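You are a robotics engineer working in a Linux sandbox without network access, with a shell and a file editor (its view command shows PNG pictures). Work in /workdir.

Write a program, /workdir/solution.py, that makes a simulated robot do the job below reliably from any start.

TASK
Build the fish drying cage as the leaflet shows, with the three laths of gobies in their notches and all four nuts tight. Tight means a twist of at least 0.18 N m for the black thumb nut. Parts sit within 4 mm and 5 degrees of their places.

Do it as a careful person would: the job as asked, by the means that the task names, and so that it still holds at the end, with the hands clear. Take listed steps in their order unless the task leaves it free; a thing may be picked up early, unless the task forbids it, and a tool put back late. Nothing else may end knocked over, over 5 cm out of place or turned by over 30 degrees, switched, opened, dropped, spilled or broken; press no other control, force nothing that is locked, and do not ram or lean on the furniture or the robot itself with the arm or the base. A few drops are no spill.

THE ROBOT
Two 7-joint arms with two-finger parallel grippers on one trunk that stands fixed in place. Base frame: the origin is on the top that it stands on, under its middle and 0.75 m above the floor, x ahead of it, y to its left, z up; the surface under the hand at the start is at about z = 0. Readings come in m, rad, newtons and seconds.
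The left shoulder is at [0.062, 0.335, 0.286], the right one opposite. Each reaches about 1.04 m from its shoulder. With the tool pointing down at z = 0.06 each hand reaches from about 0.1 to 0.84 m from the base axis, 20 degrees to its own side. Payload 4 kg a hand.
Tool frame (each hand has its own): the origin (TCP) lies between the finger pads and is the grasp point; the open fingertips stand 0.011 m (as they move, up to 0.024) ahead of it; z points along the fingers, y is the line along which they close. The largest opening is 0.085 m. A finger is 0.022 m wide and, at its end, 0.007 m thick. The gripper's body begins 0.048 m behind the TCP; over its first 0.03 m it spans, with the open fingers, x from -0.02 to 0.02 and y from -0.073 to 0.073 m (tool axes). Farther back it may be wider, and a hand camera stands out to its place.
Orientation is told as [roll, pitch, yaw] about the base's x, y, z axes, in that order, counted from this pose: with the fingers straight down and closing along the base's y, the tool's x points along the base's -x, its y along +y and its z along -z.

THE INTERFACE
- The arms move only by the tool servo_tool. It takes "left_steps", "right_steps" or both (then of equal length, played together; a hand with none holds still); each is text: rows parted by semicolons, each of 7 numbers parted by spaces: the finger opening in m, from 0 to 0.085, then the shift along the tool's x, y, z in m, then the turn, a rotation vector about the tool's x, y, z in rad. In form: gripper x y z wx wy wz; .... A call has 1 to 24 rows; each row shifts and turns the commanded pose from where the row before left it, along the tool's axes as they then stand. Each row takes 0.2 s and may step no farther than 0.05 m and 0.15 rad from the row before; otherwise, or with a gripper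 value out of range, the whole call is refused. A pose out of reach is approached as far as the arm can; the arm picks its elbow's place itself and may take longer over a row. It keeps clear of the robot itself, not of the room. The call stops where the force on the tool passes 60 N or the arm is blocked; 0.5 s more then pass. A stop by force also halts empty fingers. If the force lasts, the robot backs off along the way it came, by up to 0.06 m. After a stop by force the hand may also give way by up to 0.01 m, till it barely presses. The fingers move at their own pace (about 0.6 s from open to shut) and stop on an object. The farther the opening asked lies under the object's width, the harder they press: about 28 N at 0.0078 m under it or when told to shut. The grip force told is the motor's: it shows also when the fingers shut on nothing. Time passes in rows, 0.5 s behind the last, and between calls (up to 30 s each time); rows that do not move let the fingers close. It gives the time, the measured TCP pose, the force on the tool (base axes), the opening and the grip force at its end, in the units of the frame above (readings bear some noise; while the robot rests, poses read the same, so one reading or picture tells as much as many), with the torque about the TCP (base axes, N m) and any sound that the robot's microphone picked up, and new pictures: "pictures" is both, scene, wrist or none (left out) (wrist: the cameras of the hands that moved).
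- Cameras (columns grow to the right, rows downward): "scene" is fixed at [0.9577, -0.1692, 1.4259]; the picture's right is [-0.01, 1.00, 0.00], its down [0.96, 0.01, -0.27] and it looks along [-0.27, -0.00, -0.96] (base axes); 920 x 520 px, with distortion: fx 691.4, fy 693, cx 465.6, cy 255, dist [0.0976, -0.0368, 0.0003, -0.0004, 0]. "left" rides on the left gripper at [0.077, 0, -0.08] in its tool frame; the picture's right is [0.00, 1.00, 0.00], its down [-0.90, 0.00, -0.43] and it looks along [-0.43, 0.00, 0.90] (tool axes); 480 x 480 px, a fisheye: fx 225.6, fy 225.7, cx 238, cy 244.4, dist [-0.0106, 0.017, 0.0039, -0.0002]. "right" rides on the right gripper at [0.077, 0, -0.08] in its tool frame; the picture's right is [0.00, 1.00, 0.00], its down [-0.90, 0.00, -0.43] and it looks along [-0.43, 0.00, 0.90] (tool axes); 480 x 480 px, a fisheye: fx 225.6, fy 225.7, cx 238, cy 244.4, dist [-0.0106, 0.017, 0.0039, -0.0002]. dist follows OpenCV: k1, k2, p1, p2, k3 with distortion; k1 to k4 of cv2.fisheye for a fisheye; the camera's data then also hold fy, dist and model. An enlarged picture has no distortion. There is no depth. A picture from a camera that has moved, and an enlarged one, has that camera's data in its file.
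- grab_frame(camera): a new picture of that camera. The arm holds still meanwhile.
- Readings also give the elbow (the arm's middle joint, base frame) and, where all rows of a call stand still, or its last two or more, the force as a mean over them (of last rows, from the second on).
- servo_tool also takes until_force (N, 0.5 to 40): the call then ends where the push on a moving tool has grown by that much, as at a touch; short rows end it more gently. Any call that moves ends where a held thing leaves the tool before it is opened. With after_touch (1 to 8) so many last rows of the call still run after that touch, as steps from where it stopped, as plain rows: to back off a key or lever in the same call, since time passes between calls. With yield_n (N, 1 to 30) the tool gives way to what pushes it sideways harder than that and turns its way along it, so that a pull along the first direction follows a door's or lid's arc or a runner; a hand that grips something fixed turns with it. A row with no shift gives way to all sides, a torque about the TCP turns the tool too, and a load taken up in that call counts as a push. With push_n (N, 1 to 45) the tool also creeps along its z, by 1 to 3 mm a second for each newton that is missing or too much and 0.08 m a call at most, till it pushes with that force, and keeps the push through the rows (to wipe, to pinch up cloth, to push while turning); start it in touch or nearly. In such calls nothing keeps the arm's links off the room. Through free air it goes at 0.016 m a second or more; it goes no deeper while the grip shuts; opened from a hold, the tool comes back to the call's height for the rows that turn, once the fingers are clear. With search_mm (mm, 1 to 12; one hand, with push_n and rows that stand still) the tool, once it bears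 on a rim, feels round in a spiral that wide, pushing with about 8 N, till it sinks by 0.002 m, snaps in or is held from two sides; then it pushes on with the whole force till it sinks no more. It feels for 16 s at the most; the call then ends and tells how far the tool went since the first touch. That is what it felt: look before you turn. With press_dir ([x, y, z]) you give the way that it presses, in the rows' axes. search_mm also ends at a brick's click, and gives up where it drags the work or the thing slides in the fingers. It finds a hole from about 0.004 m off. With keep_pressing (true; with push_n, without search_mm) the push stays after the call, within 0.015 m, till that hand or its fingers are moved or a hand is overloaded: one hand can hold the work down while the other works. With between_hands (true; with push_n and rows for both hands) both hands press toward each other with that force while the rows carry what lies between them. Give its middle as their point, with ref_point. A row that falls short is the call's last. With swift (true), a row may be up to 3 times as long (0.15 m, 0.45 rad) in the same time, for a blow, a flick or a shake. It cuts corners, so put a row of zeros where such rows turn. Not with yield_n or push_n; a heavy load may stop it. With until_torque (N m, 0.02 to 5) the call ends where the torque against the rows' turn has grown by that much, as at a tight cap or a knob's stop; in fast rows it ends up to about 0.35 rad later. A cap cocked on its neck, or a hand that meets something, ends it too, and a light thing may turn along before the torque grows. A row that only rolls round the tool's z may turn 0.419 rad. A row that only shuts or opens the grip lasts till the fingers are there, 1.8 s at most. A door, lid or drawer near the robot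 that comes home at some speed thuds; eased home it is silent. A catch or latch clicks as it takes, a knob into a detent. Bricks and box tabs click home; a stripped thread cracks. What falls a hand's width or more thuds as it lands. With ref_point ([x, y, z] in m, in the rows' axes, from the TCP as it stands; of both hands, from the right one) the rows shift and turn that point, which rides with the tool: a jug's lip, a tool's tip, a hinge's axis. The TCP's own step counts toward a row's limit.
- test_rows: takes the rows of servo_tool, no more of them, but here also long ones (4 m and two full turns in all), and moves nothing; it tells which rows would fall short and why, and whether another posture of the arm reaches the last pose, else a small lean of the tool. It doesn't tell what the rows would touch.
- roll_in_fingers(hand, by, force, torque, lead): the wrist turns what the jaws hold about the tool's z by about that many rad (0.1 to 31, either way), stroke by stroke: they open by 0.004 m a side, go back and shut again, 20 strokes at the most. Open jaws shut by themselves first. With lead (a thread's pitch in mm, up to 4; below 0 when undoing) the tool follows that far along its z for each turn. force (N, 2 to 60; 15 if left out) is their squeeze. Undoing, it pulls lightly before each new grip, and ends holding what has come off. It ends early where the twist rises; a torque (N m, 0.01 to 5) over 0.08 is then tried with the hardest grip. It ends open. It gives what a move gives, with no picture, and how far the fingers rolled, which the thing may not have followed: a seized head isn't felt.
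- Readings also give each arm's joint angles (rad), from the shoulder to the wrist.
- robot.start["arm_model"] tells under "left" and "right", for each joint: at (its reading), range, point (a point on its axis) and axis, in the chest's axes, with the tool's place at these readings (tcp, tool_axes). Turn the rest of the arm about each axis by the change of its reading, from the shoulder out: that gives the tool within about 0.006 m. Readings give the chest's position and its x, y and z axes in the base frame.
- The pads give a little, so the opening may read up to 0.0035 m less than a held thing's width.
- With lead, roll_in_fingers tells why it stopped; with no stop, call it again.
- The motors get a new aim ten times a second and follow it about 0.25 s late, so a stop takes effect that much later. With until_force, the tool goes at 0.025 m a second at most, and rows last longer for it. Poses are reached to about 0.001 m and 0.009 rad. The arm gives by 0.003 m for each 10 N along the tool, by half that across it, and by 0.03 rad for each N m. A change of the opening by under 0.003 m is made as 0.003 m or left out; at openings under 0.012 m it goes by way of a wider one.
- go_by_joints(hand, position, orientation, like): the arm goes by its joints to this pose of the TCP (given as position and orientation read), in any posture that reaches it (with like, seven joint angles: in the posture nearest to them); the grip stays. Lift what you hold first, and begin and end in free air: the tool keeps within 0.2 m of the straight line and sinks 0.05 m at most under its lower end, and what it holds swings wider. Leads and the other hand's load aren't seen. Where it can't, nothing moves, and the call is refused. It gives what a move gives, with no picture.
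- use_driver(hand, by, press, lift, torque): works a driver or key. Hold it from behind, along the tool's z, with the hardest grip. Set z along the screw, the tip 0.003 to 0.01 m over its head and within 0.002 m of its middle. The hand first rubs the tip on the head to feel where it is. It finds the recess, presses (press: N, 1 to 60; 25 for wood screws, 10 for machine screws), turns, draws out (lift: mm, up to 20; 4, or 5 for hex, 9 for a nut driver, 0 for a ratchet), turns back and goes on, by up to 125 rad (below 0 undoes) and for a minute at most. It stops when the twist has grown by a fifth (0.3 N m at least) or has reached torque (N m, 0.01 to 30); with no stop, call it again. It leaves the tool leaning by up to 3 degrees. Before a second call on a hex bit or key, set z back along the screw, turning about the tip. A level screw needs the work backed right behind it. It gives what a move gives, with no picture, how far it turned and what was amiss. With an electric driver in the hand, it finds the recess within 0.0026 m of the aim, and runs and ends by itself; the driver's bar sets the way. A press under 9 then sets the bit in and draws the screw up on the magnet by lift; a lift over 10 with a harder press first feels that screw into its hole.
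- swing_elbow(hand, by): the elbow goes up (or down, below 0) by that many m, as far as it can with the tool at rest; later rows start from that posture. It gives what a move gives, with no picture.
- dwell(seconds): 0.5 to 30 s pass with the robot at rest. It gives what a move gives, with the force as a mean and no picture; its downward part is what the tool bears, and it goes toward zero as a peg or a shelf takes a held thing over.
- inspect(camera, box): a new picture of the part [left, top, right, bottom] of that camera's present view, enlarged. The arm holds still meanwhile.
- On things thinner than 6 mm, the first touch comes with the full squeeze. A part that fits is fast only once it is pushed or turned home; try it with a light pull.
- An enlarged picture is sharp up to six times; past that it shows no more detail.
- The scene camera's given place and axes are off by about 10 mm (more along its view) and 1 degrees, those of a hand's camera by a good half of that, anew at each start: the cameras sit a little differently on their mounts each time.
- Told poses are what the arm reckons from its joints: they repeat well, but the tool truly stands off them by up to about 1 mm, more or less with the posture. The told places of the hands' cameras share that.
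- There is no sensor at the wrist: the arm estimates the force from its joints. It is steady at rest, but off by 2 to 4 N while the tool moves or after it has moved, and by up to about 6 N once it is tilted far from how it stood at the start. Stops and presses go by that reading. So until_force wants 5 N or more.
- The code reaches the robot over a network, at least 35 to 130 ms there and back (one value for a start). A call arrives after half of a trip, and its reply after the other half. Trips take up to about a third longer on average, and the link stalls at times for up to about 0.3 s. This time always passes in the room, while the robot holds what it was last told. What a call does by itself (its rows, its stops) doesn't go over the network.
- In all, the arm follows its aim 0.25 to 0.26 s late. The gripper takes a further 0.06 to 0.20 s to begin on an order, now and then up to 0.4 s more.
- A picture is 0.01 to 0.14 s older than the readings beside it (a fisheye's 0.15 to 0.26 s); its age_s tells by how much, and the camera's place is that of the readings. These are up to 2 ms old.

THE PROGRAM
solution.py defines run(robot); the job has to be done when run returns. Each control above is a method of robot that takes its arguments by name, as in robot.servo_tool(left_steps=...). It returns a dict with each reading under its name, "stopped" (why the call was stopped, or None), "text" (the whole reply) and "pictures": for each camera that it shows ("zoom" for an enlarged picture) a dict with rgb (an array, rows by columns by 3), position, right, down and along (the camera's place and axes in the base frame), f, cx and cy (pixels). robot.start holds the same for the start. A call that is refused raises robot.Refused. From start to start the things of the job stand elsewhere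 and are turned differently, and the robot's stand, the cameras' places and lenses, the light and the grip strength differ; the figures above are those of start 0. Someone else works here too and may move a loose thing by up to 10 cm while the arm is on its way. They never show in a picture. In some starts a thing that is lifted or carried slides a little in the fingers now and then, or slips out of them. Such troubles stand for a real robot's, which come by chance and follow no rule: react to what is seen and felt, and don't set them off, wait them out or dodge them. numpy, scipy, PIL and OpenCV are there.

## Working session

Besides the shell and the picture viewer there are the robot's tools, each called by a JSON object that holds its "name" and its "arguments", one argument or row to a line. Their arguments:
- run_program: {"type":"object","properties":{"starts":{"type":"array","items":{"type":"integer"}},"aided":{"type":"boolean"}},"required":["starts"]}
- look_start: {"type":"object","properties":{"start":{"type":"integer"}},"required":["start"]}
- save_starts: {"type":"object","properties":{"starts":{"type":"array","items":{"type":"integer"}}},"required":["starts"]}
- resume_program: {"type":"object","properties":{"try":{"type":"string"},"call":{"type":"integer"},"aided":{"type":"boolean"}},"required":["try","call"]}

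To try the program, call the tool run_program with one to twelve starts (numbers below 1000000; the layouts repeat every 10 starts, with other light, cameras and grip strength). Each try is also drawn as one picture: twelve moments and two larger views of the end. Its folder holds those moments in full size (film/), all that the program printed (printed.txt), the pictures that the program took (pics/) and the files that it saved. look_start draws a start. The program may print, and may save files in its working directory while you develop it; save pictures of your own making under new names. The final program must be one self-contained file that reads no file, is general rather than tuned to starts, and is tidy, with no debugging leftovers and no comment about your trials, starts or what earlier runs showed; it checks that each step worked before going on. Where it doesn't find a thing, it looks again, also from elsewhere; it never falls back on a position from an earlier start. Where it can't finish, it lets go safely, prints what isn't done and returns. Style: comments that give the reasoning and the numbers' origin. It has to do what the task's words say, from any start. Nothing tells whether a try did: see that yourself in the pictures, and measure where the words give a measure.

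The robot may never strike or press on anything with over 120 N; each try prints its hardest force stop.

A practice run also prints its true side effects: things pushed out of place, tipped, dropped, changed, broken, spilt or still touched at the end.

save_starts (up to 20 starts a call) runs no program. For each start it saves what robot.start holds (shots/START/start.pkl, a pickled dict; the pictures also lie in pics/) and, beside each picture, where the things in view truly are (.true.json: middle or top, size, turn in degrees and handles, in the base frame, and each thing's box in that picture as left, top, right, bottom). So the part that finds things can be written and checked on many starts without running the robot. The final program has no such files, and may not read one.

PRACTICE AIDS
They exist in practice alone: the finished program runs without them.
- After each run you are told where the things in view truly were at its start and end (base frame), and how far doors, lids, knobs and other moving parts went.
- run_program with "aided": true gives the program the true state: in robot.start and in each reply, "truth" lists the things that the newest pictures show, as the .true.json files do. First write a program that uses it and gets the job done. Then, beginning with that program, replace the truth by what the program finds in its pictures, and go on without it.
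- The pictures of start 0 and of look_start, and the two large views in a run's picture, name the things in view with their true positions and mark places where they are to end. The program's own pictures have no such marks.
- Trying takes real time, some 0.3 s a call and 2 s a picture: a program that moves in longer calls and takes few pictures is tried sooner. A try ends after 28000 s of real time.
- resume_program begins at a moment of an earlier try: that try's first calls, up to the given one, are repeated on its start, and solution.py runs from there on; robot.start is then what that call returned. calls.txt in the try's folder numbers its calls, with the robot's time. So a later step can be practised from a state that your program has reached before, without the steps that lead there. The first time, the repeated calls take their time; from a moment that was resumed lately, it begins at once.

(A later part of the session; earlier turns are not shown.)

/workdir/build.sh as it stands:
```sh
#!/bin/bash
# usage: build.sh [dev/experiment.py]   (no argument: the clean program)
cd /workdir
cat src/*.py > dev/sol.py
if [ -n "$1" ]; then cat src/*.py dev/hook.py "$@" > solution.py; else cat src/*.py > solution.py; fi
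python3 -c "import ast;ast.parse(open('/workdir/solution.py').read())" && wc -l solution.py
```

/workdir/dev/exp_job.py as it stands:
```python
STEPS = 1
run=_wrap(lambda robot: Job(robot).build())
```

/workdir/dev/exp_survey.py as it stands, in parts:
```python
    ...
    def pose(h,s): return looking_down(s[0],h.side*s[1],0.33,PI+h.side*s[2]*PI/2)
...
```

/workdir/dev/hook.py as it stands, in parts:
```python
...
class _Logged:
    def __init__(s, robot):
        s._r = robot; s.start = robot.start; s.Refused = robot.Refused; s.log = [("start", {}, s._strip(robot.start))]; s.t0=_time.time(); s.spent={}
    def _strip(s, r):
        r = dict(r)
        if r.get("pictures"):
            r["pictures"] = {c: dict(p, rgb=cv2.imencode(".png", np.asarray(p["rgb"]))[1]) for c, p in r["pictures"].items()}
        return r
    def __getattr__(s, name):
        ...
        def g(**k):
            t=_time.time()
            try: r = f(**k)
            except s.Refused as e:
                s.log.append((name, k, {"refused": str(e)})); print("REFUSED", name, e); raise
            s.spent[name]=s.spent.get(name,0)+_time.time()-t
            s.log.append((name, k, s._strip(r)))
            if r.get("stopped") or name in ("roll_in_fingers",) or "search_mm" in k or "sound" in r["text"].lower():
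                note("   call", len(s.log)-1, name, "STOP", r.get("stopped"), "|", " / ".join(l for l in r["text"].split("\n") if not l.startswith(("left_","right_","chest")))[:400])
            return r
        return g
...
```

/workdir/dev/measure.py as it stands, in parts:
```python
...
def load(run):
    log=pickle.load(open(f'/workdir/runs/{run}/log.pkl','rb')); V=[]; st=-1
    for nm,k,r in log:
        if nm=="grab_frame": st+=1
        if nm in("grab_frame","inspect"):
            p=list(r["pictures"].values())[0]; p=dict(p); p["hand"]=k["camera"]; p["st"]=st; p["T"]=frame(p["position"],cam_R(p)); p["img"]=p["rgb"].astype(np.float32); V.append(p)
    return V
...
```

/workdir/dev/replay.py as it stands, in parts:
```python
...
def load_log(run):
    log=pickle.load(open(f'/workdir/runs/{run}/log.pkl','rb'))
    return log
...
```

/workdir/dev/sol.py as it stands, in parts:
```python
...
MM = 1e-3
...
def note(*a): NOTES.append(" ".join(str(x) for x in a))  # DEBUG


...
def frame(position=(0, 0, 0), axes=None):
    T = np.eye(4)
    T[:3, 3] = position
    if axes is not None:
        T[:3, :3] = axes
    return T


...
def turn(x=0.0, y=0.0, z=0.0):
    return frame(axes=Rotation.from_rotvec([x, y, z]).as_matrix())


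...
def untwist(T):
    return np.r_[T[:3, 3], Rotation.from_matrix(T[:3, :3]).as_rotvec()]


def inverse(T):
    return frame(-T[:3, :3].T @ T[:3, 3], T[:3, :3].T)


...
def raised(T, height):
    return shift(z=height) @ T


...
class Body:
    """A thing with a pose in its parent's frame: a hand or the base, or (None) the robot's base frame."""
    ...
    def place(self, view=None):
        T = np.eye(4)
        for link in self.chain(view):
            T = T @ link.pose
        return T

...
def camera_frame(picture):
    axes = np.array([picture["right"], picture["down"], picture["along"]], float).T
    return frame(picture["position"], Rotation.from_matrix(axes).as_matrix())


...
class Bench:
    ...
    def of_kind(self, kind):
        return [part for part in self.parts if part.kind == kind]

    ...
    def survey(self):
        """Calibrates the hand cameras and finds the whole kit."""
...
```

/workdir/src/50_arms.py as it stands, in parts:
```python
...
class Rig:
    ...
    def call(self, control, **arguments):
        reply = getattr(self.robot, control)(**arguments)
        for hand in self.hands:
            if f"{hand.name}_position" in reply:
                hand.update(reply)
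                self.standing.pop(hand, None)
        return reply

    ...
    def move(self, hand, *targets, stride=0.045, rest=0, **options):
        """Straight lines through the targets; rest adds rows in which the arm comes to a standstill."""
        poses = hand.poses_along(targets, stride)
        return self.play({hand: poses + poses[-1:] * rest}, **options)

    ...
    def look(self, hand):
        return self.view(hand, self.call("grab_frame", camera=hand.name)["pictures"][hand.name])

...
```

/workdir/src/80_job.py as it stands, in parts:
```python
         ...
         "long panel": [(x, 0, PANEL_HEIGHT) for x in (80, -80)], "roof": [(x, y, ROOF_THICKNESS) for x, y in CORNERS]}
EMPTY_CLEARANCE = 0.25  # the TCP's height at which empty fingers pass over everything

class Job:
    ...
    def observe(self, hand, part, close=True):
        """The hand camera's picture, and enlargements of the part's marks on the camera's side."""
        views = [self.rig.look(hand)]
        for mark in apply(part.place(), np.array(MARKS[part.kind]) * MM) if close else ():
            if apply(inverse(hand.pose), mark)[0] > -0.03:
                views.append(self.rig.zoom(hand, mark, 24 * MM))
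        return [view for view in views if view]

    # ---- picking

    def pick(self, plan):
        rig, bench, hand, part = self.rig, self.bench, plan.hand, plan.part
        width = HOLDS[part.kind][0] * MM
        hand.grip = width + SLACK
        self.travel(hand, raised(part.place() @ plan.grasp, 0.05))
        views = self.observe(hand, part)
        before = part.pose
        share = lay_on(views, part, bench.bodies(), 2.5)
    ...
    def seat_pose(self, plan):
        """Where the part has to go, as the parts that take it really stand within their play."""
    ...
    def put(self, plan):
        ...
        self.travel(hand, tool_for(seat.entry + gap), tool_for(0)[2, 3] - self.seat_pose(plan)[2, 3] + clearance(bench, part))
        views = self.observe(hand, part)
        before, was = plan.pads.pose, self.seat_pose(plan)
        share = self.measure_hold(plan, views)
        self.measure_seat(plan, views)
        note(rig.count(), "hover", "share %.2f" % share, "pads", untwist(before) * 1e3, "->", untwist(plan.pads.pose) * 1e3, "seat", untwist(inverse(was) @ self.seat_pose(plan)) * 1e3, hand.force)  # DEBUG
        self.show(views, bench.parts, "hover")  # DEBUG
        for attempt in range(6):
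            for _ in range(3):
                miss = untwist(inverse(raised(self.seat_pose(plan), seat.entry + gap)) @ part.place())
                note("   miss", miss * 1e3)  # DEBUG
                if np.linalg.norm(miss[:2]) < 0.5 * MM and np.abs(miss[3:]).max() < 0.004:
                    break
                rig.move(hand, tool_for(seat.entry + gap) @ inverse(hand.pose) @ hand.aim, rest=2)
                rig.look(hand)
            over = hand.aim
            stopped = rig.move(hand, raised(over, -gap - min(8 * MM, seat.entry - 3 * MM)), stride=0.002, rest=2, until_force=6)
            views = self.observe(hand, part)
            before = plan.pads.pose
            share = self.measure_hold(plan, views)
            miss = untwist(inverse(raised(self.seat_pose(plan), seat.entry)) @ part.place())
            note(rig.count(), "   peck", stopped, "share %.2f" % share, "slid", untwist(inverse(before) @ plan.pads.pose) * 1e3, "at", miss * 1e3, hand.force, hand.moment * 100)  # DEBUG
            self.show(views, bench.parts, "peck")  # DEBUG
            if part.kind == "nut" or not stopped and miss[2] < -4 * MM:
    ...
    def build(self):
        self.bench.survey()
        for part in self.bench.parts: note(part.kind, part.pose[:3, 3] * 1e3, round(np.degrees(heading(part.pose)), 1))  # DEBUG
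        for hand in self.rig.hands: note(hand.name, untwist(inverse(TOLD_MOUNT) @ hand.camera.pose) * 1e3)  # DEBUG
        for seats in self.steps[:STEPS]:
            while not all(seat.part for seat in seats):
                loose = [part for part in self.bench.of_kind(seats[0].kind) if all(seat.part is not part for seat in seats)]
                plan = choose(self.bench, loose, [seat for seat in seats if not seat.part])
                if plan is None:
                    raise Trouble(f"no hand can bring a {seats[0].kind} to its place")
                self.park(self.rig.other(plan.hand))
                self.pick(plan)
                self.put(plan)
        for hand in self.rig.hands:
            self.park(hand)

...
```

```bash
cd /workdir; for s in 0 1; do grep -v "^      " runs/010_start$s/notes.txt | tail -n +18 | cut -c1-260; echo; done; ls runs/010_start0 runs/010_start1 | head -60 | tr '\n' ' '
```

```text
left [ 3.8  0.8 -6.5 -3.7  4.1 -4.6]
right [-7.9  0.9  2.   0.2 -5.8 17.6]
#25 pick post right share 1.00 moved [-0.6  0.8 -0.2  0.9  0.8  2.4] [ 607.2 -281.2    7.8]
   off [-0.3 -0.2 -0.1  0.   1.2  2.9] [-1.   0.1 -0.5]
   opening 24.0 28.0 [-1.   0.  -0.2] [-12. -16.  12.]
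#35 hover share 0.99 pads [ 0.1  0.  -0.2  0.  -2.2  0. ] -> [ 0.3  0.2 -0.1  0.8 -2.6  0.3] seat [-0.5  0.1  0.   0.   0.  -0.1] [-0.5  0.5 -0.1]
   miss [ 0.4 -0.1 -0.2  0.3  0.9  0.4]
#39    peck None share 0.99 slid [-0.  -0.   0.  -0.4  0.1 -0.3] at [ 0.6 -0.3 -8.4  0.1  1.3  0.6] [-0.1  0.1  0.6] [ 8. -4. 12.]
   down None [ 0.6 -1.4  0.1]
   call 41 servo_tool STOP stopped in row 7 (right hand): the force on the tool changed by as much as was asked; the commanded pose now lies on the row's line, as far along as the tool got | t: 86.6 / right joints allow a turn about the tool's z of: [3.84, -4.
   home stopped in row 7 (right hand): the force on the tool changed by as much as was asked; the commanded pose now lies on the row's line, as far along as the tool got [ 0.6 -0.4  0.5 -0.7  0.5  1.3] [-0.8  0.8 -0.3]
#47    placed share 0.96 [ 0.5 -1.   0.7 -6.7  1.8  3.4]
#51 pick post right share 0.97 moved [ 0.5  0.5  0.8  2.6 -1.1  3.6] [ 607.6 -211.     8.6]
   off [ 0.3 -0.6  0.1 -0.9  1.5 -0.7] [0.  0.2 0.8]
   opening 24.0 27.8 [0.1 0.6 1. ] [-4. -1.  9.]
#61 hover share 0.96 pads [-0.2  0.   0.1  0.  -2.5  0. ] -> [-0.4  0.1  0.6 -0.7 -3.  -0.5] seat [-0.1  0.8  0.   0.  -0.   0.6] [-0.1 -0.4 -0.5]
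   miss [ 0.4 -0.3  0.4 -2.6 -3.5 -3.8]
   miss [-0.5 -0.3  0.  -2.8  5.4  4.7]
   miss [ 0.5  0.8 -0.3  6.3 -3.  -4.3]
#71    peck None share 0.96 slid [ 0.   0.  -0.1  0.3 -0.1 -0.1] at [ 0.2 -0.3 -8.4 -3.  -3.4  4.7] [-0.9 -1.3 -0.9] [ 17. -24.  14.]
   down None [ 1.   0.2 -0.9]
   call 73 servo_tool STOP stopped in row 7 (right hand): the force on the tool changed by as much as was asked; the commanded pose now lies on the row's line, as far along as the tool got | t: 121.4 / right joints allow a turn about the tool's z of: [5.061, -
   home stopped in row 7 (right hand): the force on the tool changed by as much as was asked; the commanded pose now lies on the row's line, as far along as the tool got [ 0.4 -0.8  3.  -2.4 -4.1  4.7] [0.3 0.4 0.4]
#79    placed share 0.91 [-1.2 -0.7  0.6  0.3  6.5  2.8]
#83 pick post right share 0.99 moved [-0.8 -0.6  0.3 -0.2  2.  -5.4] [ 608.5 -141.1    7.9]
   off [-0.4 -0.3 -0.2 -0.6  1.2  5.3] [ 0.3 -0.1 -0.4]
   opening 24.0 28.4 [ 0.  -0.1 -0.3] [4. 2. 5.]
#93 hover share 1.00 pads [ 0.6  0.   0.1  0.  -2.9  0. ] -> [ 0.3  0.1 -0.1  2.3 -3.5 -0.9] seat [ 0.1  0.1 -0.  -0.  -0.   0.8] [-1.4  0.3  0.1]
   miss [-1.3  0.4 -0.5  9.7  2.8 -2.9]
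   miss [ 0.8  0.3 -0.2 -0.3 -6.  -2.5]
   miss [-0.5  0.4 -0.1 -0.1  3.6  5.8]
#103    peck None share 1.00 slid [-0.  -0.   0.1 -1.1 -0.2 -0.6] at [-0.4 -0.8 -8.4 -1.4  4.1 -2.2] [-1.1  0.3 -0.7] [ 13. -10.  16.]
   down None [-1.3  0.3 -1.5]
   call 105 servo_tool STOP stopped in row 7 (right hand): the force on the tool changed by as much as was asked; the commanded pose now lies on the row's line, as far along as the tool got | t: 156.4 / right joints allow a turn about the tool's z of: [4.189, 
   home stopped in row 7 (right hand): the force on the tool changed by as much as was asked; the commanded pose now lies on the row's line, as far along as the tool got [-0.6 -0.6  0.5 -1.7  2.5 -2.5] [-1.3 -0.5 -1.4]
#111    placed share 0.99 [-0.8 -0.6  0.5 -3.1  0.6 -0.4]
#115 pick post right share 0.99 moved [ 0.7  0.8  0.6  5.2 -2.8  3.3] [607.6 -71.    8.1]
   off [ 0.9 -0.3 -0.5 -1.7  6.3  3.1] [1.5 0.4 0. ]
   opening 24.0 28.2 [1.1 0.3 0.1] [ 1. 22. 13.]
#125 hover share 0.99 pads [-0.8  0.   0.6  0.  -7.8  0. ] -> [-0.9  0.2  0.7  1.7 -7.8 -1.7] seat [ 0.1  0.2 -0.   0.   0.   0.1] [-0.7  0.6 -1.9]
   miss [-0.  -1.1  0.7  1.4 -0.2 -3.4]
   miss [ 0.  -0.  -1.   1.1  0.1  5.2]
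   miss [-0.1 -0.2  0.2  1.3  0.  -3.5]
#133    peck None share 0.99 slid [-0.   0.   0.  -0.4  0.  -0.7] at [ 0.1 -0.2 -8.4  2.  -0.7 -2.9] [-1.1  0.4 -0.7] [  5. -15.  11.]
   down None [-3.1  0.4  0.5]
   call 135 servo_tool STOP stopped in row 7 (right hand): the force on the tool changed by as much as was asked; the commanded pose now lies on the row's line, as far along as the tool got | t: 189.3 / right joints allow a turn about the tool's z of: [3.316, 
   home stopped in row 7 (right hand): the force on the tool changed by as much as was asked; the commanded pose now lies on the row's line, as far along as the tool got [-0.2  0.5  0.3  1.5  0.5 -3.8] [-1.4 -0.6  1. ]
#141    placed share 0.99 [-1.   0.8  0.7  2.3  6.4 -1.1]

left [ 5.6 -0.7 -1.7 -0.3 -0.3 -3.5]
right [ 6.3 -0.8 -5.4 -6.3 -3.   1.1]
#25 pick post left share 0.97 moved [ 0.3 -0.2  0.1  0.  -1.7 -7.8] [607.7 131.    7. ]
   off [ 0.9  0.1  0.4  1.9 -1.7 -3.5] [ 0.3 -1.  -0.3]
   opening 24.1 21.7 [ 0.2 -1.2 -0.4] [20. 10.  2.]
#35 hover share 0.99 pads [-0.2  0.  -0.1  0.   1.6  0. ] -> [-0.7  0.1 -0.3 -2.4 -1.8  1.9] seat [-0.2 -0.5 -0.   0.  -0.   0.2] [ 1.3  0.8 -0.4]
   miss [ 0.1  1.   0.9  3.1 -3.6 -0.2]
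   miss [ 0.5  0.1 -0.3  3.  -3.7 -0.2]
#41    peck None share 0.99 slid [-0.   0.   0.1  0.1  0.  -2.4] at [-0.5 -0.1 -9.  -0.7  3.6  2.1] [1.7 0.3 0.5] [-4. 24.  5.]
   down None [ 1.6 -1.6 -0.1]
   call 43 servo_tool STOP stopped in row 6 (left hand): the force on the tool changed by as much as was asked; the commanded pose now lies on the row's line, as far along as the tool got | t: 91.7 / left joints allow a turn about the tool's z of: [4.189, -3.4
   home stopped in row 6 (left hand): the force on the tool changed by as much as was asked; the commanded pose now lies on the row's line, as far along as the tool got [ 0.3 -0.   0.6  0.9  1.6  0.8] [ 0.3 -1.8  0.9]
#49    placed share 0.98 [ 0.1 -0.6  0.6  0.  -2.7 -1.7]
#54 pick post right share 0.98 moved [-1.   0.5 -0.  -0.9  2.6  1.4] [607.7 -80.4   7.2]
   off [ 0.6 -0.5 -1.   1.7 -3.4  1.5] [ 2.3 -1.5 -1.9]
   opening 24.1 21.9 [ 2.3 -1.4 -1.8] [19. 11. 22.]
#64 hover share 0.95 pads [-0.8  0.   1.2  0.   4.6  0. ] -> [-0.9  0.1  1.4 -7.5  1.5  0. ] seat [-0.2  0.  -0.  -0.   0.  -0. ] [ 0.6 -0.2 -2.5]
   miss [-0.3 -0.5  1.6  4.5  8.3 -2.6]
   miss [ 0.6 -0.2 -0.7  0.  -3.2 -2.4]
   miss [ 0.5 -0.   0.  -0.3 -3.2 -2.3]
#74    peck None share 0.97 slid [ 0.1  0.  -0.1  1.4 -0.2  0.1] at [-0.3  0.5 -7.8  1.  -1.3  6.3] [ 2.  -1.5 -2.4] [29. 28. 13.]
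   down None [-0.2 -2.7 -0.3]
   call 76 servo_tool STOP stopped in row 7 (right hand): the force on the tool changed by as much as was asked; the commanded pose now lies on the row's line, as far along as the tool got | t: 132.9 / right joints allow a turn about the tool's z of: [3.316, -
   home stopped in row 7 (right hand): the force on the tool changed by as much as was asked; the commanded pose now lies on the row's line, as far along as the tool got [-1.   0.6  1.   0.3  1.8  6.3] [-1.3 -0.4 -0.3]
#82    placed share 0.96 [-0.5  0.9  1.   1.1  2.   8.8]
#87 pick post left share 0.97 moved [ 0.7  0.4 -0.   2.8  0.2 -3.9] [607.7  61.3   7. ]
   off [ 1.2  0.5 -0.5  2.6  1.3 -2.4] [ 0.4 -1.4  0.3]
   opening 24.1 21.7 [ 0.5 -1.5  0.4] [36.  5. -4.]
#97 hover share 0.97 pads [-0.8  0.   0.9  0.  -1.1  0. ] -> [-1.3  0.2  0.6 -1.3 -2.3  1.6] seat [ 0.2  0.6  0.  -0.  -0.  -0.1] [ 1.1 -0.4 -0.1]
   miss [0.9 0.1 1.1 1.5 2.1 0.6]
   miss [ 0.  -0.2 -0.4  1.7  2.1  0.9]
#103    peck None share 0.97 slid [ 0.   0.  -0.1 -0.3 -0.5  0.4] at [-0.4 -0.3 -8.2  2.5  2.5  0.4] [ 1.8  0.4 -0.7] [ 7. 22.  2.]
   down None [ 0.4 -0.1 -0.3]
   call 105 servo_tool STOP stopped in row 6 (left hand): the force on the tool changed by as much as was asked; the commanded pose now lies on the row's line, as far along as the tool got | t: 172.7 / left joints allow a turn about the tool's z of: [3.142, -4
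   home stopped in row 6 (left hand): the force on the tool changed by as much as was asked; the commanded pose now lies on the row's line, as far along as the tool got [-1.   0.1  0.5  2.1  2.2  0.1] [ 0.1 -0.4  0.7]
#111    placed share 0.91 [-0.5 -0.6  0.5 -7.  -0.3  4.8]
#115 pick post left share 0.98 moved [ 0.1 -1.7 -0.1  2.1 -4.6  6.2] [608.1  -7.7   6.8]
   off [ 0.8 -0.8 -0.4  8.1 -0.6 -1.1] [ 0.2 -1.1  0.7]
   opening 24.1 21.9 [-0.1 -0.8 -0.4] [ 8. -3. -6.]
   call 122 servo_tool STOP stopped in row 8 (left hand): the held thing left the tool; the commanded pose is now the measured one | t: 191.0 / left joints allow a turn about the tool's z of: [2.618, -4.014] / heard: thud / stopped in row 8 (left hand): the he

runs/010_start0: calls.txt film film.png log.pkl notes.txt pics printed.txt solution.py v0025_pick.jpg v0035_hover.jpg v0039_peck.jpg v0047_placed.jpg v0051_pick.jpg v0061_hover.jpg v0071_peck.jpg v0079_placed.jpg v0083_pick.jpg v0093_hover.jpg v0103_peck.jpg v0111_placed.jpg v0115_pick.jpg v0125_hover.jpg v0133_peck.jpg v0141_placed.jpg  runs/010_start1: calls.txt film film.png log.pkl notes.txt pics printed.txt solution.py v0025_pick.jpg v0035_hover.jpg v0041_peck.jpg v0049_placed.jpg v0054_pick.jpg v0064_hover.jpg v0074_peck.jpg v0082_placed.jpg v0087_pick.jpg v0097_hover.jpg v0103_peck.jpg v0111_placed.jpg v0115_pick.jpg 
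```

View /workdir/runs/010_start1/film.png

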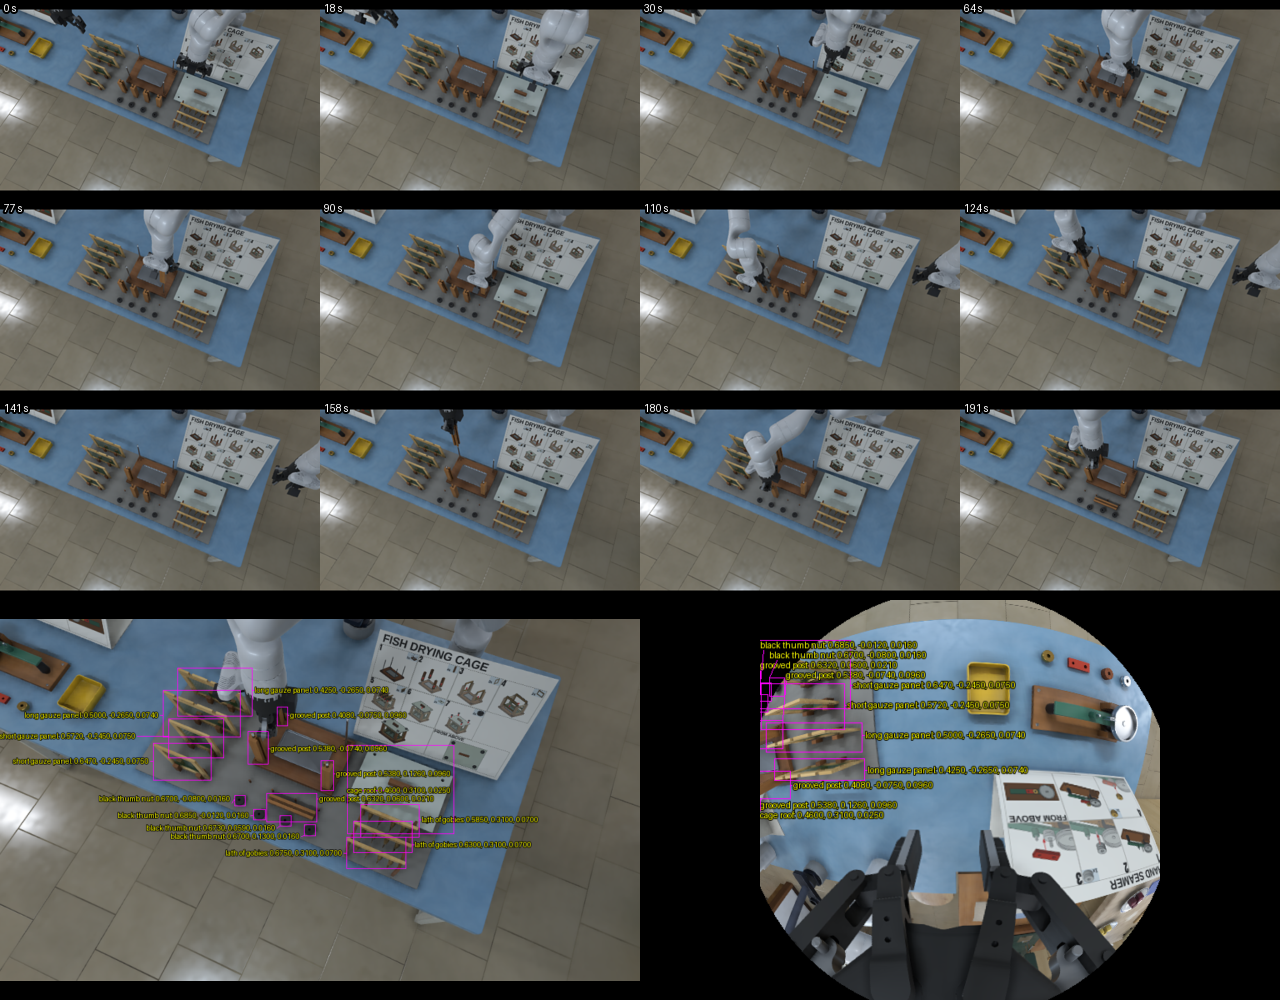

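```bash
cd /workdir/dev; cat > k.py <<'EOF'
from replay import *
import sol as S
from scipy.spatial.transform import Rotation as R
np.set_printoptions(precision=2,suppress=True,linewidth=190)
log=load_log("010_start1")
print(log[122][1]); print(log[122][2]["text"])
log=load_log("010_start0")
for i in list(range(58,72))+list(range(90,104)):
    n,k,r=log[i]
    if n=="grab_frame":
        T=S.camera_frame(r["pictures"]["right"])@S.inverse(S.TOLD_MOUNT)
        print(i,"   cam",T[:3,3]*1e3,np.degrees(R.from_matrix((T@S.DOWN)[:3,:3]).as_euler("xyz")))
    if n=="servo_tool":
        print(i,"cmd",np.array(k["right_steps"].split(";")[0].split(),float)[1:]*1e3,"read",np.array(r["right_position"])*1e3,np.degrees(r["right_orientation"]),np.degrees(r["right_joint angles"]))
EOF
python3 k.py
```

```text
{'left_steps': '0.000000 -0.000006 0.000035 -0.021114 0.010609 0.006610 0.000008; 0.000000 0.000268 -0.000379 -0.042226 0.021213 0.013228 0.000016; 0.000000 0.000826 -0.001274 -0.042202 0.021206 0.013240 0.000016; 0.000000 0.001384 -0.002169 -0.042151 0.021199 0.013252 0.000015; 0.000000 0.000971 -0.001531 -0.021037 0.010597 0.006630 0.000007; 0.000000 -0.005568 0.008243 -0.000982 -0.000063 -0.007557 -0.065141; 0.000000 -0.012200 0.015726 -0.001875 -0.000557 -0.014437 -0.130357; 0.000000 -0.014166 0.014006 -0.001676 -0.001140 -0.013540 -0.130450; 0.000000 -0.015889 0.012045 -0.001458 -0.001724 -0.012642 -0.130533; 0.000000 -0.017339 0.009875 -0.001228 -0.002308 -0.011744 -0.130608; 0.000000 -0.018490 0.007535 -0.000998 -0.002892 -0.010845 -0.130674; 0.000000 -0.019324 0.005063 -0.000774 -0.003476 -0.009945 -0.130732; 0.000000 -0.019826 0.002503 -0.000566 -0.004060 -0.009045 -0.130780; 0.000000 -0.019988 -0.000103 -0.000381 -0.004644 -0.008144 -0.130820; 0.000000 -0.019806 -0.002708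 -0.000225 -0.005228 -0.007244 -0.130851; 0.000000 -0.019285 -0.005268 -0.000104 -0.005812 -0.006342 -0.130873; 0.000000 -0.018433 -0.007739 -0.000022 -0.006397 -0.005441 -0.130886; 0.000000 -0.008632 -0.005039 0.000009 -0.003421 -0.002385 -0.065445; 0.000000 0.000016 0.000013 0.018709 0.000000 0.000000 -0.000000; 0.000000 0.000000 0.000000 0.000000 0.000000 0.000000 0.000000; 0.000000 0.000000 0.000000 0.000000 0.000000 0.000000 0.000000'}
t: 191.0
left_position: [0.5713, 0.0171, 0.3379]
left_orientation: [-0.077, 0.047, 1.866]
left_force: [0.1, -1.5, -0.8]
left_moment: [0.27, -0.21, -0.09]
left_opening: 0.0
left_gripper_force: 17.9
left_joint angles: [0.473, 0.677, -0.223, 0.808, 0.173, 1.585, 0.641]
left_elbow: [0.296, 0.215, 0.6149]
right_position: [0.4187, -0.5793, 0.3295]
right_orientation: [-0.003, -0.004, 3.136]
right_force: [0.5, 0.5, -2.2]
right_moment: [-0.09, 0.01, 0.33]
right_opening: 0.0422
right_gripper_force: 0.0
right_joint angles: [-0.534, 0.305, 0.11, 1.419, -0.035, 1.422, 0.637]
right_elbow: [0.167, -0.399, 0.6871]
left joints allow a turn about the tool's z of: [2.618, -4.014]
chest position: [0.0, -0.0001, 0.2857]
chest axes: [[1.0, 0.0, 0.0], [0.0, 1.0, 0.0], [0.0, 0.0, 1.0]]
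heard: thud
stopped in row 8 (left hand): the held thing left the tool; the commanded pose is now the measured one
58 cmd [ -0.01   0.01 -20.9    0.     0.    -0.  ] read [408.3 -76.  319.8] [ -0.23   0.11 -90.3 ] [ 17.02  19.19 -26.7   83.02   8.48  79.93  45.72]
59    cam [408.58 -75.56 319.87] [ -0.26   0.02 -90.26]
62 cmd [-0.   -0.05  0.41 -2.64  3.48 -3.83] read [408.6 -76.2 319.2] [ -0.23   0.57 -89.78] [ 16.5   19.08 -26.87  83.42   8.08  79.41  46.58]
63    cam [408.62 -75.75 319.49] [ -0.27   0.53 -89.78]
64 cmd [ 0.19 -0.09  0.03 -2.82 -5.42  4.62] read [408.5 -76.1 319. ] [  0.29   0.06 -90.3 ] [ 17.07  18.91 -26.7   83.59   8.71  79.3   45.49]
65    cam [408.56 -75.63 319.13] [  0.26   0.05 -90.29]
66 cmd [ 0.06 -0.03 -0.33  6.35  3.04 -4.31] read [408.5 -76.  319. ] [ -0.23   0.06 -89.78] [ 17.02  19.31 -26.81  83.08   8.48  79.81  46.18]
67    cam [408.52 -75.98 319.38] [ -0.26   0.02 -89.78]
68 cmd [-0.    0.    0.88  0.   -0.    0.  ] read [408.2 -75.4 304.7] [ -0.23   0.06 -89.78] [ 17.02  19.71 -26.7   85.2    8.82  77.41  45.89]
69    cam [408.52 -75.35 304.95] [ -0.26   0.04 -89.79]
90 cmd [ -0.01  -0.   -20.99   0.    -0.    -0.  ] read [ 407.3 -276.8  317.8] [ -0.46   0.   179.79] [ 3.09  6.42 -5.61 97.69  0.17 75.8  -8.88]
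91    cam [ 407.36 -276.58  318.04] [ -0.47  -0.03 179.81]
94 cmd [ 0.92 -0.88 -0.49 -9.67  2.8  -2.9 ] read [ 408.3 -275.6  318.3] [  0.11   0.52 179.79] [ 3.61  6.3  -5.9  97.69  0.8  75.52 -9.8 ]
95    cam [ 408.36 -275.41  318.37] [  0.09   0.47 179.83]
96 cmd [-0.07  0.3  -0.17  0.3  -5.96 -2.52] read [ 408.5 -275.6  318. ] [   0.11    0.   -179.74] [ 3.5   6.7  -5.9  97.29  0.8  75.97 -9.22]
97    cam [ 408.29 -275.33  318.41] [   0.09   -0.08 -179.69]
98 cmd [-0.01  0.38 -0.14  0.12  3.59  5.82] read [ 408.3 -276.5  318.3] [  0.11   0.   179.79] [ 3.5   6.7  -5.79 97.4   0.8  75.97 -9.63]
99    cam [ 408.52 -276.46  318.18] [  0.08  -0.06 179.81]
100 cmd [-0.   -0.01  0.88  0.   -0.   -0.  ] read [ 408.5 -276.5  304.1] [  0.11  -0.11 179.79] [ 3.5   7.22 -5.79 99.41  0.8  73.51 -9.63]
101    cam [ 408.47 -276.38  304.22] [  0.09  -0.09 179.81]
```

```bash
cd /workdir && python3 - <<'EOF'
p='/workdir/src/80_job.py'
s=open(p).read()
a=s.index("            for _ in range(3):\n                miss ="); b=s.index("            over = hand.aim")
s=s[:a]+"            self.align(hand, part, raised(self.seat_pose(plan), seat.entry + gap))\n"+s[b:]
s=s.replace('''    # ---- picking
''','''    def align(self, hand, body, goal):
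        """Nudges the hand till a body that rides on it is at the goal, as nearly as the arm's steps allow."""
        for _ in range(4):
            T = body.place()
            # The arm takes up poses in steps of 1 mm and half a degree, so only whole steps are asked for.
            spin = untwist(goal @ inverse(T))[3:]
            spin = TURN_STEP * np.round(spin / TURN_STEP) * (np.abs(spin) > 0.56 * TURN_STEP)
            way = goal[:3, 3] - T[:3, 3] - np.cross(spin, T[:3, 3] - hand.pose[:3, 3])
            way = MM * np.round(way / MM) * (np.abs(way) > (0.58 * MM, 0.58 * MM, 1.2 * MM))
            note("   miss", untwist(inverse(goal) @ T) * 1e3)  # DEBUG
            if not (spin.any() or way.any()):
                return
            self.rig.move(hand, frame(hand.aim[:3, 3] + way, turn(*spin)[:3, :3] @ hand.aim[:3, :3]), rest=2)
            self.rig.look(hand)

    # ---- picking
''')
s=s.replace('''EMPTY_CLEARANCE =''','''TURN_STEP = np.radians(0.5)
EMPTY_CLEARANCE =''')
s=s.replace('''        self.bench.survey()
''','''        if not self.bench.parts:  # DEBUG
          self.bench.survey()
''')
s=s.replace('''                loose = [part''','''                SNAP(self)  # DEBUG
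                loose = [part''')
s+='''def SNAP(*a): pass  # DEBUG
'''
open(p,'w').write(s)
p='/workdir/dev/hook.py'
s=open(p).read()
s=s.replace('''" / ".join(l for l in r["text"].split("\\n") if not l.startswith(("left_","right_","chest")))[:400])''','''" / ".join(l for l in r["text"].split("\\n") if not l.startswith(("left_","right_","chest","left joints","right joints","stopped in")))[:400])''')
s=s.replace('''"STOP", r.get("stopped"), "|"''','''"STOP", str(r.get("stopped")).replace("the force on the tool changed by as much as was asked; the commanded pose now lies on the row's line, as far along as the tool got","touch"), "|"''')
s+='''def SNAP(job):
    parts = job.bench.parts; L = job.rig.robot
    st = dict(start=L.first, mat=job.bench.mat, hands=[(h.camera.pose, h.aim, h.grip) for h in job.rig.hands],
              parts=[(p.kind, p.place()) for p in parts],
              seats=[[(parts.index(s.part), s.variant) if s.part else None for s in step] for step in job.steps])
    n = len(L.log) - 1 + L.offset
    _pickle.dump(st, open("state%04d.pkl" % n, "wb")); note("== state", n, "t", job.rig.robot.t)
def _resume(robot, run, n):
    st = _pickle.load(open("/workdir/runs/%s/state%04d.pkl" % (run, n), "rb"))
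    now = robot.start; robot.first = st["start"]; robot.offset = n
    robot.start = dict(st["start"], pictures={c: dict(p, rgb=cv2.imdecode(p["rgb"], 1)) for c, p in st["start"]["pictures"].items()})
    job = Job(robot); job.rig.call("dwell", seconds=0.5)
    for h, (c, a, g) in zip(job.rig.hands, st["hands"]): h.camera.pose, h.aim, h.grip = c, a, g
    b = job.bench; b.mat = st["mat"]; b.parts = [Body(k, T) for k, T in st["parts"]]; b.base = b.of_kind("base")[0]
    for step, S in zip(job.steps, st["seats"]):
        for s, v in zip(step, S):
            if v: s.part, s.variant = b.parts[v[0]], v[1]
    return job
'''
s=s.replace("s.spent={}","s.spent={}; s.first=s.log[0][2]; s.offset=0; s.t=0")
s=s.replace("            s.log.append((name, k, s._strip(r)))\n","            s.log.append((name, k, s._strip(r))); s.t=r.get('t',s.t)\n")
open(p,'w').write(s)
EOF
sed -i 's/STEPS = 1/STEPS = 6/' dev/exp_job.py; ./build.sh dev/exp_job.py; head -5 runs/010_start0/calls.txt | cut -c1-150; tail -2 runs/010_start0/calls.txt | cut -c1-150
```

```text
1236 solution.py
1 1.4 s servo_tool
2 9.4 s go_by_joints
3 18.0 s go_by_joints
4 20.2 s servo_tool
5 20.2 s grab_frame
141 193.3 s inspect
142 197.3 s servo_tool
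```

{"name": "run_program", "arguments": {
  "starts": [0,2,3,4],
  "aided": true
}}

```text
start 0: the program ran to its end; ended at 1159 s after 468 calls; force stops 0; side effects: none; picture: runs/011_start0/film.png
truly, at the start (base frame, m): grooved post middle [0.608, -0.28, 0.076], turned 90.0 degrees; grooved post middle [0.608, -0.21, 0.076], turned 180.0 degrees; grooved post middle [0.608, -0.14, 0.076], turned 90.0 degrees; grooved post middle [0.608, -0.07, 0.076], turned 180.0 degrees; long gauze panel middle [0.423, -0.465, 0.074], turned 90.0 degrees; long gauze panel middle [0.498, -0.465, 0.074], turned 90.0 degrees; short gauze panel middle [0.572, -0.445, 0.075], turned 90.0 degrees; short gauze panel middle [0.647, -0.445, 0.075], turned 90.0 degrees; lath of gobies middle [0.675, 0.11, 0.07], turned 180.0 degrees; lath of gobies middle [0.63, 0.11, 0.07], turned 180.0 degrees; lath of gobies middle [0.585, 0.11, 0.07], turned 180.0 degrees; cage roof middle [0.46, 0.11, 0.025], turned 90.0 degrees; black thumb nut middle [0.67, -0.28, 0.016], turned 90.0 degrees; black thumb nut middle [0.67, -0.21, 0.016], turned 90.0 degrees; black thumb nut middle [0.67, -0.14, 0.016], turned 90.0 degrees; black thumb nut middle [0.67, -0.07, 0.016], turned 90.0 degrees
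truly, at the end (base frame, m): grooved post middle [0.537, -0.276, 0.095], turned 90.0 degrees; grooved post middle [0.406, -0.076, 0.095], turned -91.0 degrees; grooved post middle [0.407, -0.275, 0.095], turned -2.0 degrees; grooved post middle [0.536, -0.076, 0.095], turned -180.0 degrees; long gauze panel middle [0.537, -0.176, 0.095], turned -90.0 degrees; long gauze panel middle [0.407, -0.175, 0.095], turned -90.0 degrees; short gauze panel middle [0.472, -0.075, 0.095], turned -180.0 degrees; short gauze panel middle [0.473, -0.276, 0.095], turned -180.0 degrees; lath of gobies middle [0.471, -0.176, 0.107], turned -90.0 degrees; lath of gobies middle [0.472, -0.229, 0.107], turned 90.0 degrees; lath of gobies middle [0.47, -0.122, 0.107], turned -90.0 degrees; cage roof middle [0.472, -0.175, 0.179], turned 91.0 degrees; black thumb nut middle [0.407, -0.276, 0.18], turned 66.0 degrees; black thumb nut middle [0.574, -0.307, 0.016], turned -19.0 degrees; black thumb nut middle [0.536, -0.075, 0.18], turned -97.0 degrees; black thumb nut middle [0.406, -0.076, 0.18], turned -140.0 degrees
Traceback (most recent call last):
  File "solution.py", line 1201, in run
    try: fn(L)
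         ~~^^^
  File "solution.py", line 1236, in <lambda>
    run=_wrap(lambda robot: Job(robot).build())
                            ~~~~~~~~~~~~~~~~^^
  File "solution.py", line 1164, in build
    self.park(hand)
    ~~~~~~~~~^^^^^^
  File "solution.py", line 999, in park
    self.travel(hand, pose, rest=0)
    ~~~~~~~~~~~^^^^^^^^^^^^^^^^^^^^
  File "solution.py", line 991, in travel
    raise Trouble(f"the way is out of the {hand.name} hand's reach")
<run_path>.Trouble: the way is out of the right hand's reach

real s 1814 cpu 55 {'servo_tool': 590, 'go_by_joints': 9, 'grab_frame': 99, 'inspect': 63, 'roll_in_fingers': 976} calls 469

start 2: the program ran to its end; ended at 289 s after 215 calls; force stops 0; side effects: none; picture: runs/011_start2/film.png
truly, at the start (base frame, m): grooved post middle [0.608, -0.08, 0.076], turned 90.0 degrees; grooved post middle [0.608, -0.01, 0.076], turned 180.0 degrees; grooved post middle [0.608, 0.06, 0.076], turned 90.0 degrees; grooved post middle [0.608, 0.13, 0.076], turned 180.0 degrees; long gauze panel middle [0.424, -0.265, 0.074], turned 90.0 degrees; long gauze panel middle [0.499, -0.265, 0.074], turned 90.0 degrees; short gauze panel middle [0.572, -0.245, 0.075], turned 90.0 degrees; short gauze panel middle [0.647, -0.245, 0.075], turned 90.0 degrees; lath of gobies middle [0.675, 0.31, 0.07], turned 180.0 degrees; lath of gobies middle [0.63, 0.31, 0.07], turned 180.0 degrees; lath of gobies middle [0.585, 0.31, 0.07], turned 180.0 degrees; cage roof middle [0.46, 0.31, 0.025], turned 90.0 degrees; black thumb nut middle [0.67, -0.08, 0.016], turned 90.0 degrees; black thumb nut middle [0.67, -0.01, 0.016], turned 90.0 degrees; black thumb nut middle [0.67, 0.06, 0.016], turned 90.0 degrees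; black thumb nut middle [0.67, 0.13, 0.016], turned 90.0 degrees
truly, at the end (base frame, m): grooved post middle [0.539, -0.076, 0.096], turned 90.0 degrees; grooved post middle [0.408, 0.125, 0.096], turned -90.0 degrees; grooved post middle [0.408, -0.076, 0.096], turned 0.0 degrees; grooved post middle [0.539, 0.124, 0.096], turned -179.0 degrees; long gauze panel middle [0.428, -0.265, 0.074], turned 90.0 degrees; long gauze panel middle [0.503, -0.265, 0.074], turned 90.0 degrees; short gauze panel middle [0.473, 0.124, 0.095], turned 0.0 degrees; short gauze panel middle [0.473, -0.076, 0.095], turned 0.0 degrees; lath of gobies middle [0.675, 0.31, 0.07], turned -180.0 degrees; lath of gobies middle [0.63, 0.31, 0.07], turned -180.0 degrees; lath of gobies middle [0.585, 0.31, 0.07], turned -180.0 degrees; cage roof middle [0.46, 0.31, 0.025], turned 90.0 degrees; black thumb nut middle [0.67, -0.08, 0.016], turned 90.0 degrees; black thumb nut middle [0.67, -0.01, 0.016], turned 90.0 degrees; black thumb nut middle [0.67, 0.06, 0.016], turned 90.0 degrees; black thumb nut middle [0.67, 0.13, 0.016], turned 90.0 degrees
Traceback (most recent call last):
  File "solution.py", line 1201, in run
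    try: fn(L)
         ~~^^^
  File "solution.py", line 1236, in <lambda>
    run=_wrap(lambda robot: Job(robot).build())
                            ~~~~~~~~~~~~~~~~^^
  File "solution.py", line 1161, in build
    self.pick(plan)
    ~~~~~~~~~^^^^^^
  File "solution.py", line 1037, in pick
    raise Trouble(f"the {part.kind} is not where it was")
<run_path>.Trouble: the long panel is not where it was

real s 434 cpu 41 {'servo_tool': 276, 'go_by_joints': 11, 'grab_frame': 49, 'inspect': 36} calls 216

start 3: the program ran to its end; ended at 515 s after 393 calls; force stops 0; side effects: none; picture: runs/011_start3/film.png
truly, at the start (base frame, m): grooved post middle [0.608, -0.28, 0.076], turned 90.0 degrees; grooved post middle [0.608, -0.21, 0.076], turned 180.0 degrees; grooved post middle [0.608, -0.14, 0.076], turned 90.0 degrees; grooved post middle [0.608, -0.07, 0.076], turned 180.0 degrees; long gauze panel middle [0.423, -0.465, 0.074], turned 90.0 degrees; long gauze panel middle [0.498, -0.465, 0.074], turned 90.0 degrees; short gauze panel middle [0.572, -0.445, 0.075], turned 90.0 degrees; short gauze panel middle [0.647, -0.445, 0.075], turned 90.0 degrees; lath of gobies middle [0.675, 0.11, 0.07], turned 180.0 degrees; lath of gobies middle [0.63, 0.11, 0.07], turned 180.0 degrees; lath of gobies middle [0.585, 0.11, 0.07], turned 180.0 degrees; cage roof middle [0.46, 0.11, 0.025], turned 90.0 degrees; black thumb nut middle [0.67, -0.28, 0.016], turned 90.0 degrees; black thumb nut middle [0.67, -0.21, 0.016], turned 90.0 degrees; black thumb nut middle [0.67, -0.14, 0.016], turned 90.0 degrees; black thumb nut middle [0.67, -0.07, 0.016], turned 90.0 degrees
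truly, at the end (base frame, m): grooved post middle [0.538, -0.275, 0.096], turned 90.0 degrees; grooved post middle [0.539, -0.075, 0.096], turned 180.0 degrees; grooved post middle [0.408, -0.274, 0.096], turned 1.0 degrees; grooved post middle [0.408, -0.075, 0.096], turned -90.0 degrees; long gauze panel middle [0.407, -0.174, 0.095], turned -90.0 degrees; long gauze panel middle [0.538, -0.175, 0.095], turned -90.0 degrees; short gauze panel middle [0.473, -0.074, 0.095], turned 180.0 degrees; short gauze panel middle [0.473, -0.275, 0.095], turned 180.0 degrees; lath of gobies middle [0.474, -0.175, 0.107], turned -89.0 degrees; lath of gobies middle [0.473, -0.23, 0.107], turned 90.0 degrees; lath of gobies middle [0.473, -0.12, 0.107], turned -90.0 degrees; cage roof middle [0.474, -0.174, 0.18], turned 90.0 degrees; black thumb nut middle [0.67, -0.28, 0.016], turned 90.0 degrees; black thumb nut middle [0.67, -0.21, 0.016], turned 90.0 degrees; black thumb nut middle [0.67, -0.14, 0.016], turned 90.0 degrees; black thumb nut middle [0.67, -0.07, 0.016], turned 90.0 degrees
Traceback (most recent call last):
  File "solution.py", line 1201, in run
    try: fn(L)
         ~~^^^
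  File "solution.py", line 1236, in <lambda>
    run=_wrap(lambda robot: Job(robot).build())
                            ~~~~~~~~~~~~~~~~^^
  File "solution.py", line 1161, in build
    self.pick(plan)
    ~~~~~~~~~^^^^^^
  File "solution.py", line 1037, in pick
    raise Trouble(f"the {part.kind} is not where it was")
<run_path>.Trouble: the nut is not where it was

real s 748 cpu 52 {'servo_tool': 513, 'go_by_joints': 8, 'grab_frame': 96, 'inspect': 58} calls 394

start 4: the program ran to its end; ended at 1199 s after 460 calls; force stops 0; side effects: none; picture: runs/011_start4/film.png
truly, at the start (base frame, m): grooved post middle [0.608, -0.28, 0.076], turned 90.0 degrees; grooved post middle [0.608, -0.21, 0.076], turned 180.0 degrees; grooved post middle [0.608, -0.14, 0.076], turned 90.0 degrees; grooved post middle [0.608, -0.07, 0.076], turned 180.0 degrees; long gauze panel middle [0.423, -0.465, 0.074], turned 90.0 degrees; long gauze panel middle [0.498, -0.465, 0.074], turned 90.0 degrees; short gauze panel middle [0.572, -0.445, 0.075], turned 90.0 degrees; short gauze panel middle [0.647, -0.445, 0.075], turned 90.0 degrees; lath of gobies middle [0.675, 0.11, 0.07], turned 180.0 degrees; lath of gobies middle [0.63, 0.11, 0.07], turned 180.0 degrees; lath of gobies middle [0.585, 0.11, 0.07], turned 180.0 degrees; cage roof middle [0.46, 0.11, 0.025], turned 90.0 degrees; black thumb nut middle [0.67, -0.28, 0.016], turned 90.0 degrees; black thumb nut middle [0.67, -0.21, 0.016], turned 90.0 degrees; black thumb nut middle [0.67, -0.14, 0.016], turned 90.0 degrees; black thumb nut middle [0.67, -0.07, 0.016], turned 90.0 degrees
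truly, at the end (base frame, m): grooved post middle [0.536, -0.274, 0.095], turned 89.0 degrees; grooved post middle [0.538, -0.074, 0.095], turned 180.0 degrees; grooved post middle [0.405, -0.273, 0.095], turned -1.0 degrees; grooved post middle [0.408, -0.073, 0.095], turned -91.0 degrees; long gauze panel middle [0.536, -0.174, 0.095], turned -90.0 degrees; long gauze panel middle [0.406, -0.172, 0.095], turned -91.0 degrees; short gauze panel middle [0.473, -0.074, 0.095], turned 179.0 degrees; short gauze panel middle [0.47, -0.273, 0.095], turned 180.0 degrees; lath of gobies middle [0.47, -0.173, 0.107], turned -90.0 degrees; lath of gobies middle [0.47, -0.227, 0.107], turned 90.0 degrees; lath of gobies middle [0.472, -0.118, 0.107], turned -90.0 degrees; cage roof middle [0.472, -0.174, 0.179], turned 90.0 degrees; black thumb nut middle [0.406, -0.274, 0.18], turned 62.0 degrees; black thumb nut middle [0.571, -0.262, 0.019], turned -67.0 degrees; black thumb nut middle [0.538, -0.075, 0.18], turned -102.0 degrees; black thumb nut middle [0.408, -0.074, 0.18], turned -141.0 degrees
Traceback (most recent call last):
  File "solution.py", line 1201, in run
    try: fn(L)
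         ~~^^^
  File "solution.py", line 1236, in <lambda>
    run=_wrap(lambda robot: Job(robot).build())
                            ~~~~~~~~~~~~~~~~^^
  File "solution.py", line 1164, in build
    self.park(hand)
    ~~~~~~~~~^^^^^^
  File "solution.py", line 999, in park
    self.travel(hand, pose, rest=0)
    ~~~~~~~~~~~^^^^^^^^^^^^^^^^^^^^
  File "solution.py", line 991, in travel
    raise Trouble(f"the way is out of the {hand.name} hand's reach")
<run_path>.Trouble: the way is out of the right hand's reach

real s 1808 cpu 56 {'servo_tool': 579, 'go_by_joints': 7, 'grab_frame': 102, 'inspect': 66, 'roll_in_fingers': 977} calls 461
```

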